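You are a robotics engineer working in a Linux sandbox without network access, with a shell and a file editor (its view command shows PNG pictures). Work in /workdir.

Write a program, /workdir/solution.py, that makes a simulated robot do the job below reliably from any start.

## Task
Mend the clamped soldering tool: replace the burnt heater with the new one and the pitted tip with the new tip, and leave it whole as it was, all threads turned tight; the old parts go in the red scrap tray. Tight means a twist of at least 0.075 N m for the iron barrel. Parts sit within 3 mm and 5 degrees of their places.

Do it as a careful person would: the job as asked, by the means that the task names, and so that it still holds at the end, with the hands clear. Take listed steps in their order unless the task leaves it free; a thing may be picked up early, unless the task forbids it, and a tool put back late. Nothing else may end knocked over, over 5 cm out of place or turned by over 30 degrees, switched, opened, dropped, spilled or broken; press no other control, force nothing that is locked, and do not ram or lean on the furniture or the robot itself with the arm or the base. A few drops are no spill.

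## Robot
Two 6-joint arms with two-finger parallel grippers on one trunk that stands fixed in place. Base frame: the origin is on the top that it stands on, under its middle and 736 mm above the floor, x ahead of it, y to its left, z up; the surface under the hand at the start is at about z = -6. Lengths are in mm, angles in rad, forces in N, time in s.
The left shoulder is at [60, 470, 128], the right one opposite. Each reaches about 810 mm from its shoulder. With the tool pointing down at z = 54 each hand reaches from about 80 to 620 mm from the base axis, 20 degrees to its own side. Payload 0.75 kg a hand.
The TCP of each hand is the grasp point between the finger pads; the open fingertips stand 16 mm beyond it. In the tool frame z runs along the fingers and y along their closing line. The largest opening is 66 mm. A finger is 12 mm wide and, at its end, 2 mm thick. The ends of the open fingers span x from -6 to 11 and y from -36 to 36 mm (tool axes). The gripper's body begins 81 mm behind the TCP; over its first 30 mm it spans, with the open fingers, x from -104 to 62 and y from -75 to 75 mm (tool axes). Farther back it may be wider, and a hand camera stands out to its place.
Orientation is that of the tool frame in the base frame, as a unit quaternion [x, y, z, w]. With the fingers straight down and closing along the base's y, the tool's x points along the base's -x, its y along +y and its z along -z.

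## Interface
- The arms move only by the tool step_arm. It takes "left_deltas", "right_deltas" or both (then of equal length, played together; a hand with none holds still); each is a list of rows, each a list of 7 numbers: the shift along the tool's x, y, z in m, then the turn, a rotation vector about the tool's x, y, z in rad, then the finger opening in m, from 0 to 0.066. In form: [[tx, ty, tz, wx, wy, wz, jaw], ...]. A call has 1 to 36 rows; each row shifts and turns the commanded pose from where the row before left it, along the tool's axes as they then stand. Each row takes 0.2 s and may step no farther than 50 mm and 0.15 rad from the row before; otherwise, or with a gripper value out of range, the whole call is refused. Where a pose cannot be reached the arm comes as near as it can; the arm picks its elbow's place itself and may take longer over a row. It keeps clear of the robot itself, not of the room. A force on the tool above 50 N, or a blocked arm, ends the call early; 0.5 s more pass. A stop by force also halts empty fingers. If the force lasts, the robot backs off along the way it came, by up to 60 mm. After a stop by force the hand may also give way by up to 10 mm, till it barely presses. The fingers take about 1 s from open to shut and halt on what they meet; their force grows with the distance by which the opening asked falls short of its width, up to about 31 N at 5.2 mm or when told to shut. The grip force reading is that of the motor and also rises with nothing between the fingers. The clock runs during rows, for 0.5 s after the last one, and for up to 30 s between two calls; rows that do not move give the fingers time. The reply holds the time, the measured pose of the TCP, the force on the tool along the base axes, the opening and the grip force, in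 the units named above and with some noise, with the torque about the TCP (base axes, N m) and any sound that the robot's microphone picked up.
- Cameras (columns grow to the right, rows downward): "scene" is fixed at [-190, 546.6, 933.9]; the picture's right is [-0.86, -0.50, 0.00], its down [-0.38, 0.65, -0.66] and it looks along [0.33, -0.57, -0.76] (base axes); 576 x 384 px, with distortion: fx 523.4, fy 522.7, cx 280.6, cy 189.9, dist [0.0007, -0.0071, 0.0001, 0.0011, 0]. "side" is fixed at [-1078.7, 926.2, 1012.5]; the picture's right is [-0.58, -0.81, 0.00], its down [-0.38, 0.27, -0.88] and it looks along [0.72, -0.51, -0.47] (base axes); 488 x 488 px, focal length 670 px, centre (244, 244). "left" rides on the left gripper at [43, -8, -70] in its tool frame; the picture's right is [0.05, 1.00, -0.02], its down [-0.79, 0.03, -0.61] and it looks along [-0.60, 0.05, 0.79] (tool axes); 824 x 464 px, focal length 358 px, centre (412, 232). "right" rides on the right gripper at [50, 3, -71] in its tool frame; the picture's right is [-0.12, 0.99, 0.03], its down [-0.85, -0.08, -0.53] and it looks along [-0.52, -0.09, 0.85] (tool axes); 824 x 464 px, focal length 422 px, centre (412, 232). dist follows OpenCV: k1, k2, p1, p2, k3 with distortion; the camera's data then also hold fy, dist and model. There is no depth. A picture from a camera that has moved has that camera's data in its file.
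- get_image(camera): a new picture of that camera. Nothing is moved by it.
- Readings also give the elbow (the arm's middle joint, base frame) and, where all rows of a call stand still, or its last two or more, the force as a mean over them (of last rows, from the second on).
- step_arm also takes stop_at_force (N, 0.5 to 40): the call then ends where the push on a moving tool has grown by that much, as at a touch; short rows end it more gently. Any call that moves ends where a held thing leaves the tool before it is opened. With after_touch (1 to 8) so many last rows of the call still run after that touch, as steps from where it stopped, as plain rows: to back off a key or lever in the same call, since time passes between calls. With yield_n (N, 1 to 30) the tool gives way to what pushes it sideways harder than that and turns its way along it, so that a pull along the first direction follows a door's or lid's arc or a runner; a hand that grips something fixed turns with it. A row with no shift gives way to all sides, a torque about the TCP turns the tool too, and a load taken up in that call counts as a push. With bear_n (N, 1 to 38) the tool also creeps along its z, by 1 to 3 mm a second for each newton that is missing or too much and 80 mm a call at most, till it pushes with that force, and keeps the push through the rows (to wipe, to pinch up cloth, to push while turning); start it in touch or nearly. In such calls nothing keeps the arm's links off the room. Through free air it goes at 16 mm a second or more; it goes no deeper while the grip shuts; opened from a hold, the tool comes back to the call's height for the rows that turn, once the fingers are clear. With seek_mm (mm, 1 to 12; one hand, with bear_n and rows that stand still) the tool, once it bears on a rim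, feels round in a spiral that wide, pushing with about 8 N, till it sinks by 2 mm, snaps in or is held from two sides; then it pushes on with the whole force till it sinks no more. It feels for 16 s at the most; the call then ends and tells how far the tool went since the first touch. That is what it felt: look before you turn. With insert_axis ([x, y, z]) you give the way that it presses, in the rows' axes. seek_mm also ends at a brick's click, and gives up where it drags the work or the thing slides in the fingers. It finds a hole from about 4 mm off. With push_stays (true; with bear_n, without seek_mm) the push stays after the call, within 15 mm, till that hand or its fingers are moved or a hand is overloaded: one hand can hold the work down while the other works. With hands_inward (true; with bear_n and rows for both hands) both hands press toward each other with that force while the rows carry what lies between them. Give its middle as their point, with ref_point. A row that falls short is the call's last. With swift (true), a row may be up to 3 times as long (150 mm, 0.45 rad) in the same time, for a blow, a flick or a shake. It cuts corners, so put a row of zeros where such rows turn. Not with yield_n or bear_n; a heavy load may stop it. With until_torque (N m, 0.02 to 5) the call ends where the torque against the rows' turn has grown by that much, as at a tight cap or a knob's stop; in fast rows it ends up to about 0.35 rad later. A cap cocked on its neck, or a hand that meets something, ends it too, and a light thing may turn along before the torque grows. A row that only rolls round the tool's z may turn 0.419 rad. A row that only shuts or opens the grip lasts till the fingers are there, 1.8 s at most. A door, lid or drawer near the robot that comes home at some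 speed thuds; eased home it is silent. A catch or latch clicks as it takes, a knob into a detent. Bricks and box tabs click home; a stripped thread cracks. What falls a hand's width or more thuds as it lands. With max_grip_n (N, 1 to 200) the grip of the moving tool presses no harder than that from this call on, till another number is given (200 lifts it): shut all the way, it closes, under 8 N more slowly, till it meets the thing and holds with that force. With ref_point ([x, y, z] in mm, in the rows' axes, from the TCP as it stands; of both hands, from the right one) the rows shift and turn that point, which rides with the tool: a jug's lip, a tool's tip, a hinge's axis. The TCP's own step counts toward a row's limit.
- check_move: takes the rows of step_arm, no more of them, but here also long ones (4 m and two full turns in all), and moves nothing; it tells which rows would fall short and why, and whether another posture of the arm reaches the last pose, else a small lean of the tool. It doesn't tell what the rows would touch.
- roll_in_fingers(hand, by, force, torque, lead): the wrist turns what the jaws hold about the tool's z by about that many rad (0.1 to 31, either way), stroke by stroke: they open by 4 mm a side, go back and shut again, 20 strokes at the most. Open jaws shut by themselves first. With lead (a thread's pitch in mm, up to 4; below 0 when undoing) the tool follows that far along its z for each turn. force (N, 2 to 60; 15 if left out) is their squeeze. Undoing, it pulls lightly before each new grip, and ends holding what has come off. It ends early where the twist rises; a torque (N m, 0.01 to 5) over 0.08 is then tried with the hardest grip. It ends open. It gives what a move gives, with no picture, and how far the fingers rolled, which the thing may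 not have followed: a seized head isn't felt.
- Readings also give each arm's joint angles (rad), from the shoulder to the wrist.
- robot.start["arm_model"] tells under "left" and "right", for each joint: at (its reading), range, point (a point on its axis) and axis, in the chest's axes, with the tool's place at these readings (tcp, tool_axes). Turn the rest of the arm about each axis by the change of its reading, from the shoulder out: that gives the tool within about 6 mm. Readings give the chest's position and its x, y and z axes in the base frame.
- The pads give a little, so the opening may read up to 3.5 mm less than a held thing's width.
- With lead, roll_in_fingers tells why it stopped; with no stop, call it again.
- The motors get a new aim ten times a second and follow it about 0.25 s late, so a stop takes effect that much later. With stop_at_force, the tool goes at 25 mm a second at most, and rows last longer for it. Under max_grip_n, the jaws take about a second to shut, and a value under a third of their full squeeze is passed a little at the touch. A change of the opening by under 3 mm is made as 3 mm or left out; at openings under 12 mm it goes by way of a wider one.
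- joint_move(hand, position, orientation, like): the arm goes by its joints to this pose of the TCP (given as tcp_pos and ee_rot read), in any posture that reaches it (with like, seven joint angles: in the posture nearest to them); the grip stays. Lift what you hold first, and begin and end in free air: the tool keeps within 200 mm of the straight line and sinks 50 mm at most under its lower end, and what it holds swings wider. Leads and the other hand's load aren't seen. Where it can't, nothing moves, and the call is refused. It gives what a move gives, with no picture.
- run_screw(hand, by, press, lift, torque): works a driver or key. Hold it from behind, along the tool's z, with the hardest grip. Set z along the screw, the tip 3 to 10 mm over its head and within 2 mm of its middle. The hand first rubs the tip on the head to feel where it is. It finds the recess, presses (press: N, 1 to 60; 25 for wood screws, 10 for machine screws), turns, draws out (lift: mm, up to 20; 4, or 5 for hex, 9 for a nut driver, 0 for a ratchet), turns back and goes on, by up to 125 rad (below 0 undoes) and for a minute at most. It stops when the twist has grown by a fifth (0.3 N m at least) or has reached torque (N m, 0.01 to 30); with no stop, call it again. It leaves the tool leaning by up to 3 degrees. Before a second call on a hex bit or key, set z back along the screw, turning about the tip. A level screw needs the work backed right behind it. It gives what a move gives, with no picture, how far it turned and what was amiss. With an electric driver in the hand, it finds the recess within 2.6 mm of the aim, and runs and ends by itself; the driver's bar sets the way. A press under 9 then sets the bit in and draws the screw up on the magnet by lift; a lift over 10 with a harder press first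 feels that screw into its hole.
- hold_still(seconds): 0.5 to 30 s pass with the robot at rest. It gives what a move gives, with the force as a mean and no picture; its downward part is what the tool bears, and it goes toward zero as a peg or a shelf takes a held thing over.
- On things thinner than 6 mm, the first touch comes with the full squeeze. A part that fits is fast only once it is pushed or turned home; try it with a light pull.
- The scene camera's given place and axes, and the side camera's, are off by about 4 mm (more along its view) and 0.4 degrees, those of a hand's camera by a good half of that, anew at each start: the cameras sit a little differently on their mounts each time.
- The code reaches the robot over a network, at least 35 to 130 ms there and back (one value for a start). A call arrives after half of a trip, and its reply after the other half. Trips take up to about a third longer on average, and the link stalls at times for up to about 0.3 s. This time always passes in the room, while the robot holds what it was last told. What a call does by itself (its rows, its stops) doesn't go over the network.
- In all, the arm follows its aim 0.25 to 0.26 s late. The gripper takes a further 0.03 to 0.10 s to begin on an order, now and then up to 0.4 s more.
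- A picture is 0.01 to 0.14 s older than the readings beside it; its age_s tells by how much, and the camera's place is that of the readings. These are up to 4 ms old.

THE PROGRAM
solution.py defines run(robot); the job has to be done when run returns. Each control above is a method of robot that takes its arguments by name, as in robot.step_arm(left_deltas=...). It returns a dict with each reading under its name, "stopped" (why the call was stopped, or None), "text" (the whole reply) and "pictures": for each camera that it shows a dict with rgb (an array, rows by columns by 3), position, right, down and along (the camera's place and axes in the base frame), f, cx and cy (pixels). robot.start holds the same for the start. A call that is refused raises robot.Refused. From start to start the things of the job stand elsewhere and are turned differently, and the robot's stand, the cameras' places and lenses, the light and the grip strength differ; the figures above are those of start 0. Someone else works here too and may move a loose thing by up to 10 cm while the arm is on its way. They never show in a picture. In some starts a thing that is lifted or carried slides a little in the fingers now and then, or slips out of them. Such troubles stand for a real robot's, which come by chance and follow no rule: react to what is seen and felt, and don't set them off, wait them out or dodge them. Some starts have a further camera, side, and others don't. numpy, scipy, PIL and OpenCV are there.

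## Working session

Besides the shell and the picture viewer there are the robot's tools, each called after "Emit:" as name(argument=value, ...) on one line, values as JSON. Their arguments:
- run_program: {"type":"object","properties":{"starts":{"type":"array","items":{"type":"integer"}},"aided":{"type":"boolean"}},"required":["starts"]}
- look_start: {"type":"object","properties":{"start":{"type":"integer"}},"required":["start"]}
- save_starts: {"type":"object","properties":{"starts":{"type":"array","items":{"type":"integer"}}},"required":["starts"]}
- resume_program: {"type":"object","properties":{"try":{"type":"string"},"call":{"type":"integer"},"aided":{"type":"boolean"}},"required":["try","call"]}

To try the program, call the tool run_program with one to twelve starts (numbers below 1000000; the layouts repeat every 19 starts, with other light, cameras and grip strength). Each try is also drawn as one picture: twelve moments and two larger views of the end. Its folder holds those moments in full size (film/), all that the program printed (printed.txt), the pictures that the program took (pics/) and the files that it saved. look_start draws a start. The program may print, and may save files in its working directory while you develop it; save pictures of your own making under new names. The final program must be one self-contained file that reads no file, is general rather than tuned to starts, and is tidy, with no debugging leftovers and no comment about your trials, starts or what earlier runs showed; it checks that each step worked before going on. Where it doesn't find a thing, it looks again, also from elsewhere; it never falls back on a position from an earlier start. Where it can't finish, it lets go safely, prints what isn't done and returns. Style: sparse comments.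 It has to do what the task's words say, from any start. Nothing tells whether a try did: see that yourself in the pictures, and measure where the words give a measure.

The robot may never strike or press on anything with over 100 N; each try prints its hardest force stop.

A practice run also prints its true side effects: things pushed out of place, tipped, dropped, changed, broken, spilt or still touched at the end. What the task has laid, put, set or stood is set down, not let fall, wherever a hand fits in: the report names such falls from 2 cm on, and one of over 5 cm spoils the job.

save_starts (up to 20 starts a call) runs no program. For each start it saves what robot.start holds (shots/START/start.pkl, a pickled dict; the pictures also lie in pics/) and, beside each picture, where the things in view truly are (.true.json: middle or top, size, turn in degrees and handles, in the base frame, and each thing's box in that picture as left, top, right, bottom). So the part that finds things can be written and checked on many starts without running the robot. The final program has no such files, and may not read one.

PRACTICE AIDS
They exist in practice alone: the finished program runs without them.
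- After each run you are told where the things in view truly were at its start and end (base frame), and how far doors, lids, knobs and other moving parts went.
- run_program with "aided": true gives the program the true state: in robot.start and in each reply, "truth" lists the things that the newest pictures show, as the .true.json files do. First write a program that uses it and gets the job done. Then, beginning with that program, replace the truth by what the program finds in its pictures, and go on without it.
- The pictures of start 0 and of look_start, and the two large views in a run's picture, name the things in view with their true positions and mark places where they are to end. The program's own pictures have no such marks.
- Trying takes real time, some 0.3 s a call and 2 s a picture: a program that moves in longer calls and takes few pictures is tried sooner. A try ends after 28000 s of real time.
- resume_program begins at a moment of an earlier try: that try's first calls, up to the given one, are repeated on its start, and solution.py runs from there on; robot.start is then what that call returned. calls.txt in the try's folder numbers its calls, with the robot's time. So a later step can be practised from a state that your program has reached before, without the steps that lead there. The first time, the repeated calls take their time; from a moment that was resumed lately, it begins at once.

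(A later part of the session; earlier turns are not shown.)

View /workdir/dev/m0.png

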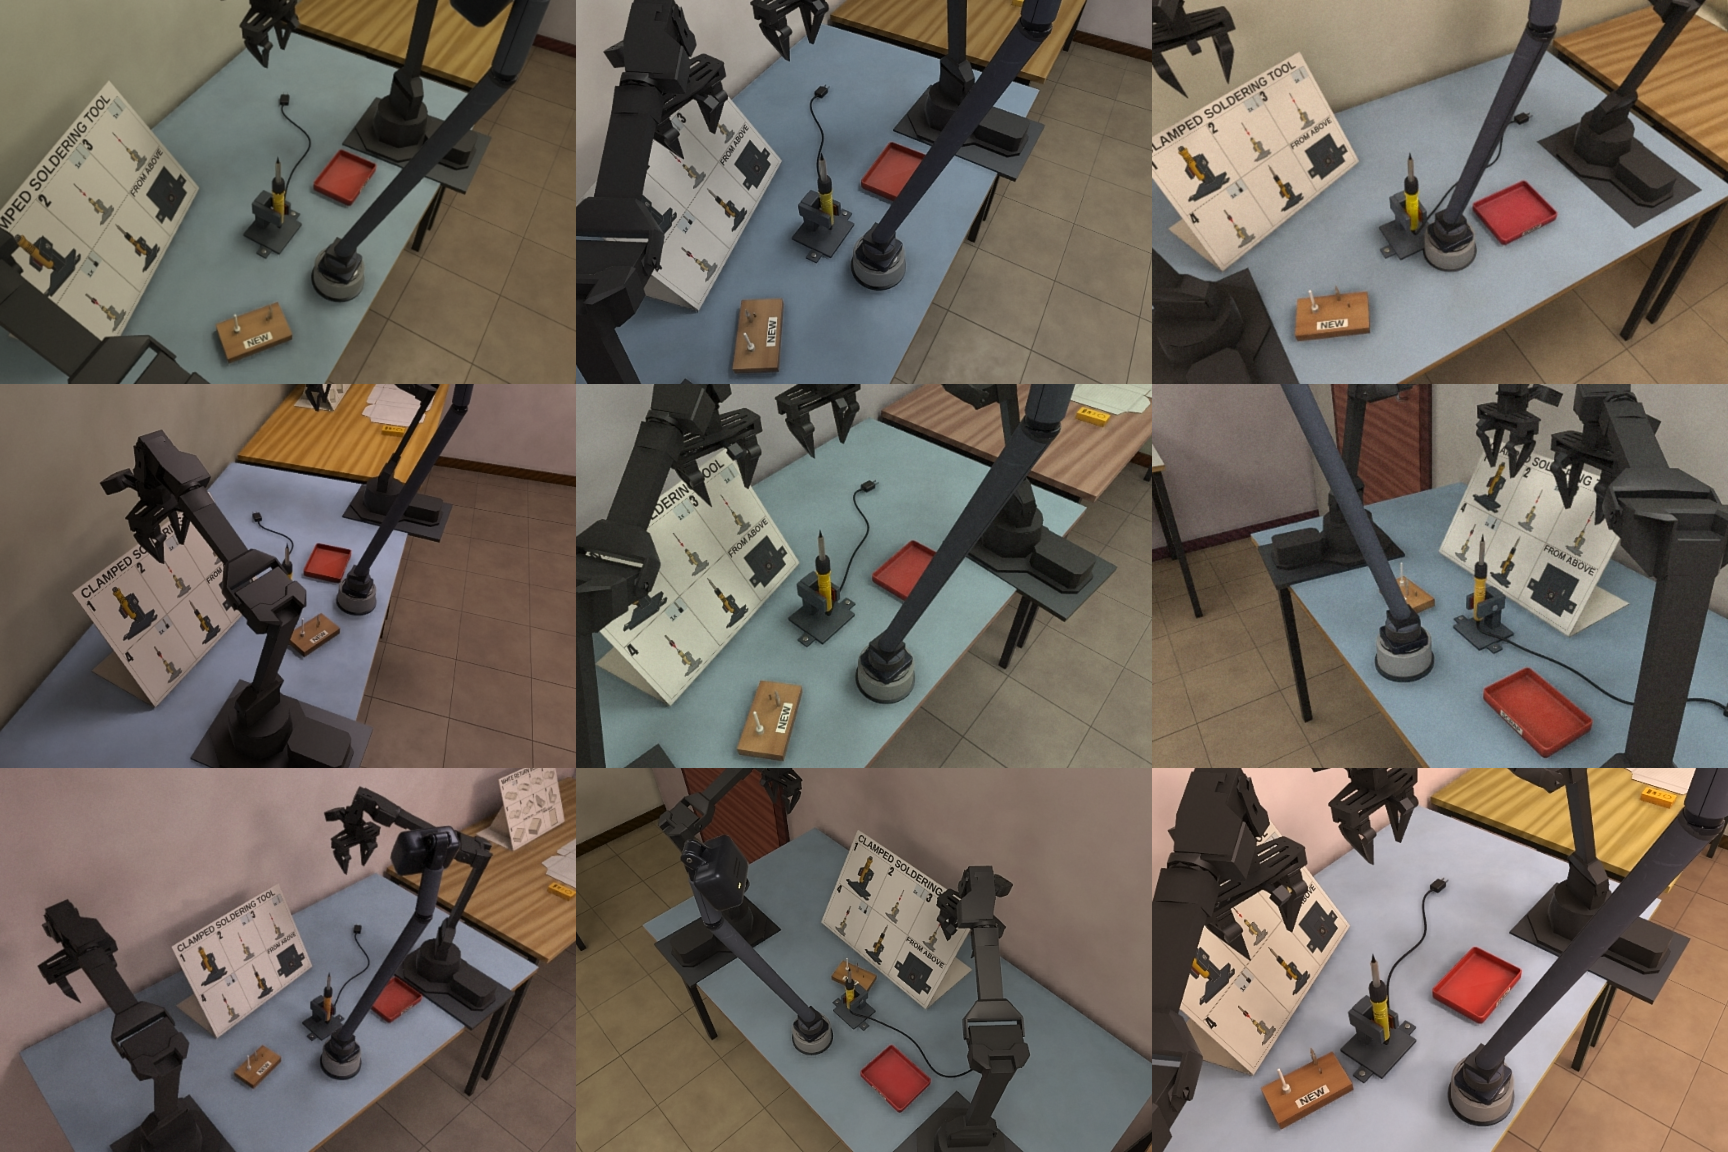

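View /workdir/dev/m1.png

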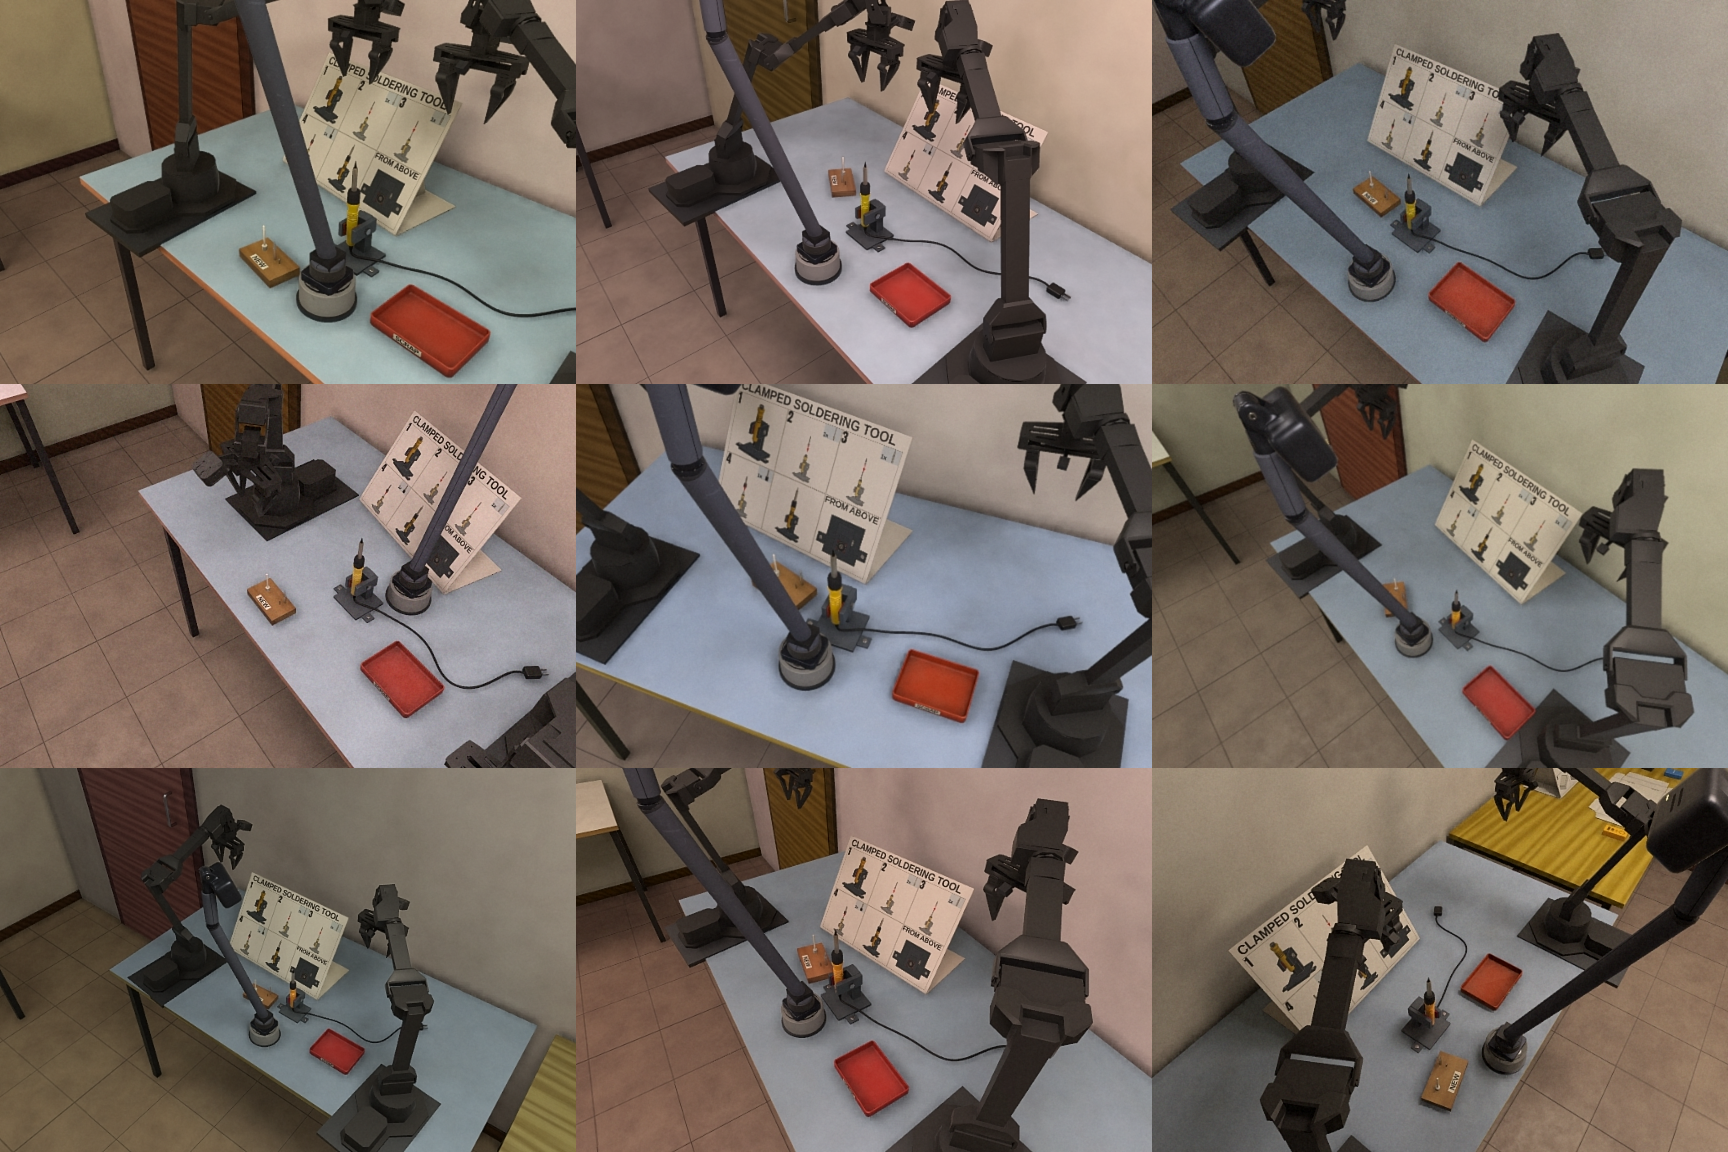

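```bash
cd /workdir; cat > dev/side.py <<'E'
import pickle,json,glob,numpy as np
from PIL import Image
W=Image.new('RGB',(488*4,488*3))
for i,s in enumerate([1,2,3,5,6,7,9,12,13,14,15,18]):
    d=pickle.load(open(f'shots/{s}/start.pkl','rb'))
    W.paste(Image.fromarray(d['pictures']['side']['rgb']),(488*(i%4),488*(i//4)))
    print(s,d['pictures']['side']['position'],d['pictures']['side']['f'],d['chest position'])
W.save('dev/m0.png')
d=pickle.load(open(f'shots/8/start.pkl','rb'))
Image.fromarray(d['pictures']['scene']['rgb']).crop((90,170,290,370)).resize((1000,1000),Image.BICUBIC).save('dev/m1.png')
E
python3 dev/side.py
```

```text
1 [-895.9  623.4 1266.5] 670.4 [0.0, 0.1, 127.8]
2 [-989.9  695.1 1361.8] 670.4 [-0.1, -0.1, 127.9]
3 [  -18.5 -1126.7   990.3] 670.4 [0.2, -0.1, 128.0]
5 [-305.8  470.2  760.8] 538.8 [-0.1, -0.1, 128.0]
6 [-299.8 -938.3 1506.9] 670.4 [-0.0, 0.1, 127.9]
7 [-267.5  557.1  928.2] 580.4 [0.3, 0.1, 128.1]
9 [-1031.5  -886.3  1033.2] 670.4 [0.2, 0.1, 128.0]
12 [1069.4  781.8 1535.2] 670.4 [0.1, -0.1, 127.9]
13 [-81.6 700.6 881.7] 460.0 [0.1, -0.0, 127.8]
14 [-238.1  576.2  918.4] 380.4 [-0.2, -0.1, 128.0]
15 [-405.2 -435.3  807.3] 565.5 [0.0, -0.1, 128.0]
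18 [-472.4 -689.8  670.1] 378.8 [0.1, 0.0, 128.0]
```

View /workdir/dev/m0.png

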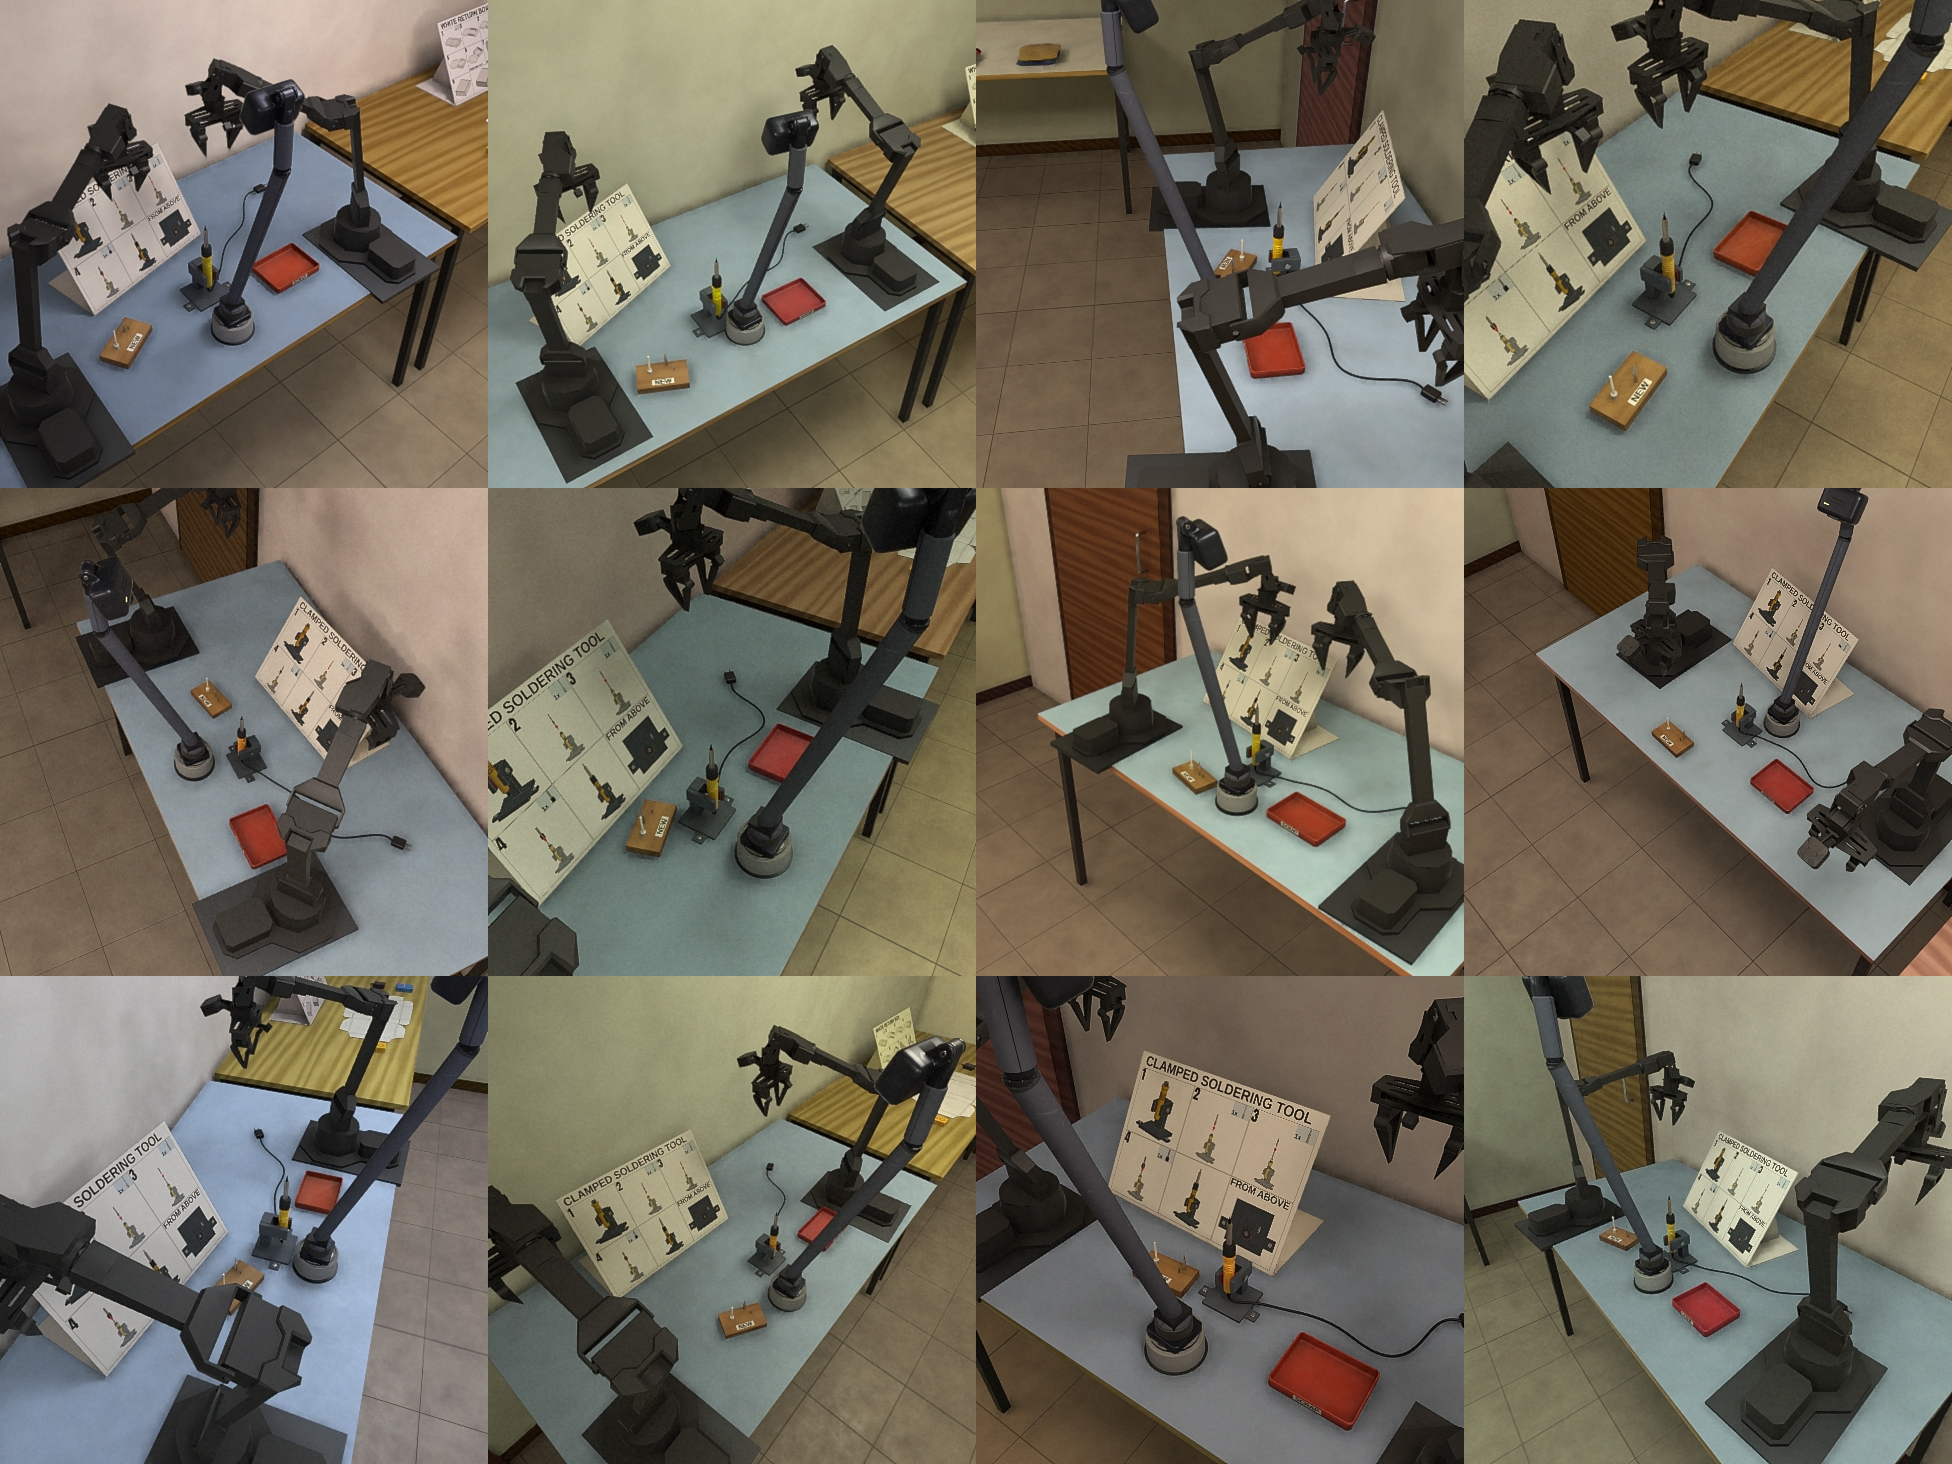

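View /workdir/dev/m1.png

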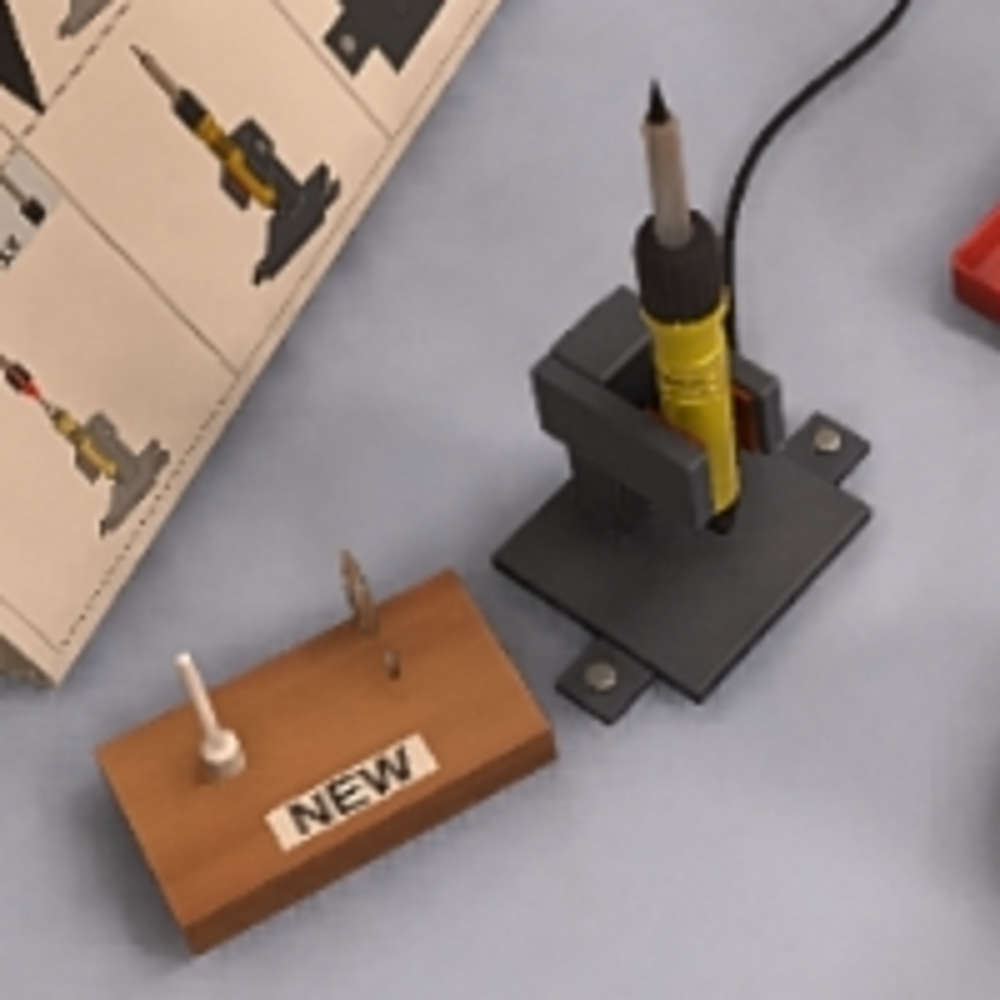

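```bash
cd /workdir; cat > dev/lib0.py <<'E'
import numpy as np, pickle, os, time
from scipy.spatial.transform import Rotation as Rot

def unit(v):
    v=np.asarray(v,float); return v/np.linalg.norm(v)

def frame(z,x):
    z=unit(z); x=unit(np.asarray(x,float)-z*np.dot(x,z)); return np.column_stack([x,np.cross(z,x),z])

LOG=[]
class Arm:
    def __init__(s,robot,name):
        s.r=robot; s.n=name; s.take(robot.start); s.cp=s.p.copy(); s.cR=s.R.copy(); s.jaw=s.open
    def take(s,o):
        n=s.n; s.o=o
        s.p=np.array(o[n+'_tcp_pos'],float); s.R=Rot.from_quat(o[n+'_ee_rot']).as_matrix()
        s.f=np.array(o[n+'_ft_force']); s.tq=np.array(o[n+'_ft_torque']); s.open=o[n+'_opening']; s.q=np.array(o[n+'_joint angles'])
    def rows(s,p,R,jaw,step=30,turn=0.14,hold=0):
        rv=Rot.from_matrix(s.cR.T@R).as_rotvec(); d=p-s.cp
        n=int(max(1,np.ceil(np.linalg.norm(d)/step),np.ceil(np.linalg.norm(rv)/turn)))
        out=[]
        for i in range(n):
            Ri=s.cR@Rot.from_rotvec(rv*i/n).as_matrix()
            out.append([*(Ri.T@d/n/1000),*(rv/n),jaw/1000])
        out+=[[0]*6+[jaw/1000]]*hold
        return [[float(x) for x in r] for r in out]
    def go(s,p=None,R=None,jaw=None,step=30,turn=0.14,hold=0,say=True,**kw):
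        p=s.cp if p is None else np.asarray(p,float); R=s.cR if R is None else R
        if jaw is not None: s.jaw=jaw
        rows=s.rows(p,R,min(s.jaw,66),step,turn,hold)
        for i in range(0,len(rows),36):
            o=s.r.step_arm(**{s.n+'_deltas':rows[i:i+36]},**kw); s.take(o)
            if o['stopped']: print('STOPPED',o['stopped']); break
        s.cp=p.copy(); s.cR=R.copy()
        if say: s.say()
        return o
    def say(s):
        print(s.n,'t',s.o['time_s'],'cmd',s.cp.round(1),'err',(s.p-s.cp).round(1),'rot',np.degrees(Rot.from_matrix(s.R@s.cR.T).as_rotvec()).round(1),'f',s.f,'tq',s.tq,'q',s.q,'open',s.open,list(s.o.get('pictures',{})))

def snap(robot,cam,tag=''):
    o=robot.get_image(camera=cam); LOG.append((tag,cam,o)); pickle.dump(LOG,open('log.pkl','wb')); return o
E
cat dev/lib0.py > solution.py; cat >> solution.py <<'E'

def run(robot):
    print(os.getcwd(), [a for a in dir(robot) if not a.startswith('_')])
    L=Arm(robot,'left'); R=Arm(robot,'right')
    iron=np.array([164,-38,0.])
    o=R.go(hold=2); print(o['text']); print(o.keys())
    R.go(hold=2); R.go(hold=2)
    R.go([200,-150,330],frame([0,0,-1],[0,-1,0]))
    R.go(hold=2); R.go(hold=2)
    o=snap(robot,'right'); print(o['text'],o.keys())
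    R.go(iron+[0,0,290]); snap(robot,'right')
    for i in range(8): R.go(R.cp+[1,0,0])
    for i in range(12): R.go(R.cp+[-1,0,0])
    for i in range(8): R.go(R.cp+[0,1,0])
    for i in range(12): R.go(R.cp+[0,-1,0])
    for i in range(12): R.go(R.cp+[0,0,1])
    for i in range(12): R.go(R.cp+[0,0,-1])
    snap(robot,'right')
    d=unit([104,432,0])
    R.go(iron-d*80+[0,0,320])
    R.go(iron-d*80+[0,0,260],frame(d,[0,0,-1])); snap(robot,'right')
    R.go(iron-d*30+[0,0,220]); snap(robot,'right')
    R.go(iron-d*30+[0,0,180]); snap(robot,'right'); snap(robot,'scene')
    L.go([200,330,330],frame([0,0,-1],[-1,0.5,0]))
    L.go([200,150,300],frame([0.4,0.1,-1],[-1,-0.25,0])); snap(robot,'left')
    L.go([280,200,250]); snap(robot,'left')
    L.go([300,100,250]); snap(robot,'left')
    L.go([270,80,160]); snap(robot,'left')
    L.go([109,210,160],frame([0,0,-1],[0,1,0])); snap(robot,'left')
    L.go([109,210,115]); snap(robot,'left')
    L.go([68,155,110]); snap(robot,'left')
E
```

```text
(no output)
```

Emit:
run_program(starts=[0], aided=true)

```text
start 0: the program ran to its end; ended at 84 s after 97 calls; force stops 0; side effects: none; picture: runs/002_start0/film.png
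truly, at the start (base frame, mm): new tip middle [68.0, 155.0, 39.0], turned -178.0 degrees; new heater middle [109.0, 210.0, 42.0], turned -128.0 degrees; iron barrel middle [164.0, -38.0, 183.0], turned -92.0 degrees; red scrap tray top [108.0, -256.0, -2.0], turned -92.0 degrees; unplugged cord middle [247.0, -245.0, -1.0]; red scrap tray middle [108.0, -256.0, 6.0], turned -92.0 degrees; soldering iron leaflet middle [441.0, 190.0, 137.0], turned -76.0 degrees; loose mains plug middle [384.0, -443.0, 2.0], turned -65.0 degrees
truly, at the end (base frame, mm): new tip middle [68.0, 155.0, 39.0], turned -178.0 degrees; new heater middle [109.0, 210.0, 42.0], turned -128.0 degrees; iron barrel middle [164.0, -38.0, 183.0], turned -92.0 degrees; pitted tip middle [164.0, -38.0, 214.0], turned -92.0 degrees; red scrap tray top [108.0, -256.0, -2.0], turned -92.0 degrees; spares block middle [84.0, 192.0, 11.0], turned -128.0 degrees; red scrap tray middle [108.0, -256.0, 6.0], turned -92.0 degrees; unplugged cord middle [247.0, -245.0, -1.0]; soldering iron leaflet middle [441.0, 190.0, 137.0], turned -76.0 degrees
 [ 2.9 14.1  7.4] tq [-0.22  0.09 -0.04] q [ 1.347  0.374  0.     0.878 -0.005  1.92  -0.229] open 65.9 []
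right t 63.2 cmd [160. -42. 290.] err [ -0.2   5.1 -11.6] rot [-1.7  0.1  0.2] f [ 3.1 14.1  6.5] tq [-0.19  0.09  0.01] q [ 1.347  0.374  0.     0.883 -0.005  1.915 -0.229] open 65.9 []
right t 64.6 cmd [ 145.3 -115.8  320. ] err [ 0.7  5.8 -8. ] rot [-1.1 -0.1  0. ] f [2.6 9.1 5.6] tq [ 0.01  0.03 -0.03] q [ 1.339  0.094  0.     1.169 -0.005  1.895 -0.236] open 65.9 []
right t 67.4 cmd [ 145.3 -115.8  260. ] err [0.5 2.1 9. ] rot [-18.1   1.5   1.7] f [2.6 6.6 3. ] tq [-0.16  0.09  0.17] q [ 1.312 -0.571  0.     2.417  0.778  0.056 -0.836] open 65.9 []
right t 68.3 cmd [157.  -67.2 220. ] err [-11.1 -46.1  49.5] rot [-17.7   1.5   1.4] f [2.  2.5 3.9] tq [-0.15  0.05  0.18] q [ 1.316 -0.571  0.     2.421  0.902  0.045 -0.958] open 65.9 []
right t 69.3 cmd [157.  -67.2 180. ] err [-12.1 -47.   84.9] rot [-17.9   1.5   1.3] f [2.  5.3 1.4] tq [-0.05 -0.02  0.09] q [ 1.319 -0.569  0.     2.433  1.016  0.037 -1.072] open 65.9 []
left t 71.3 cmd [200. 330. 330.] err [ 0.   1.9 -3.8] rot [0.9 0.2 0.2] f [ 0.8  0.2 -2.3] tq [-0.18 -0.11  0.01] q [ 0.787 -0.468  0.     1.688 -0.009  1.936  0.325] open 65.9 []
left t 73.3 cmd [200. 150. 300.] err [-0.8  2.6 -3.2] rot [ 0.7 -0.3 -0.2] f [-0.8  8.3 -7.2] tq [-0.17  0.   -0.11] q [ 1.382 -0.037  0.     1.436 -0.403  1.759  1.548] open 65.9 []
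left t 74.9 cmd [280. 200. 250.] err [-0.8 -2.3 -5.8] rot [ 1.7  0.2 -0. ] f [ 4.1 -9.2  3.9] tq [0.19 0.02 0.06] q [ 1.112 -0.096  0.     1.679 -0.391  1.504  1.365] open 65.9 []
left t 76.4 cmd [300. 100. 250.] err [-0.5  1.6 -1.2] rot [ 0.8 -0.  -0.1] f [-3.1 10.1 -6.3] tq [-0.16 -0.01 -0.11] q [ 1.168  0.22   0.     1.265 -0.391  1.599  1.384] open 65.9 []
left t 78.0 cmd [270.  80. 160.] err [ 1.  -0.6  2.4] rot [ 0.3 -0.2  0.1] f [ 1.7 -1.9  3.9] tq [0.19 0.11 0.06] q [ 1.248  0.269  0.     1.485 -0.401  1.375  1.571] open 65.9 []
left t 81.5 cmd [109. 210. 160.] err [ 4.3 -2.  -5.7] rot [ 1.1 -0.6  0.6] f [ 1.4 -7.9  1.2] tq [-0.23 -0.07  0.  ] q [ 1.381 -0.257  0.     2.094 -0.014  1.321 -0.176] open 65.9 []
left t 82.7 cmd [109. 210. 115.] err [3.4 0.2 3.5] rot [ 0.  -0.8  0.4] f [ 1.1 -0.3  4. ] tq [ 0.21 -0.01  0.02] q [ 1.382 -0.236  0.     2.203 -0.014  1.173 -0.178] open 65.9 []
left t 84.0 cmd [ 68. 155. 110.] err [ 2.9  6.4 -3.8] rot [ 1.1 -0.7  0.2] f [ 0.3  8.  -1.7] tq [ 0.15 -0.03 -0.03] q [ 1.543 -0.066  0.     2.066 -0.014  1.157 -0.019] open 65.9 []
```

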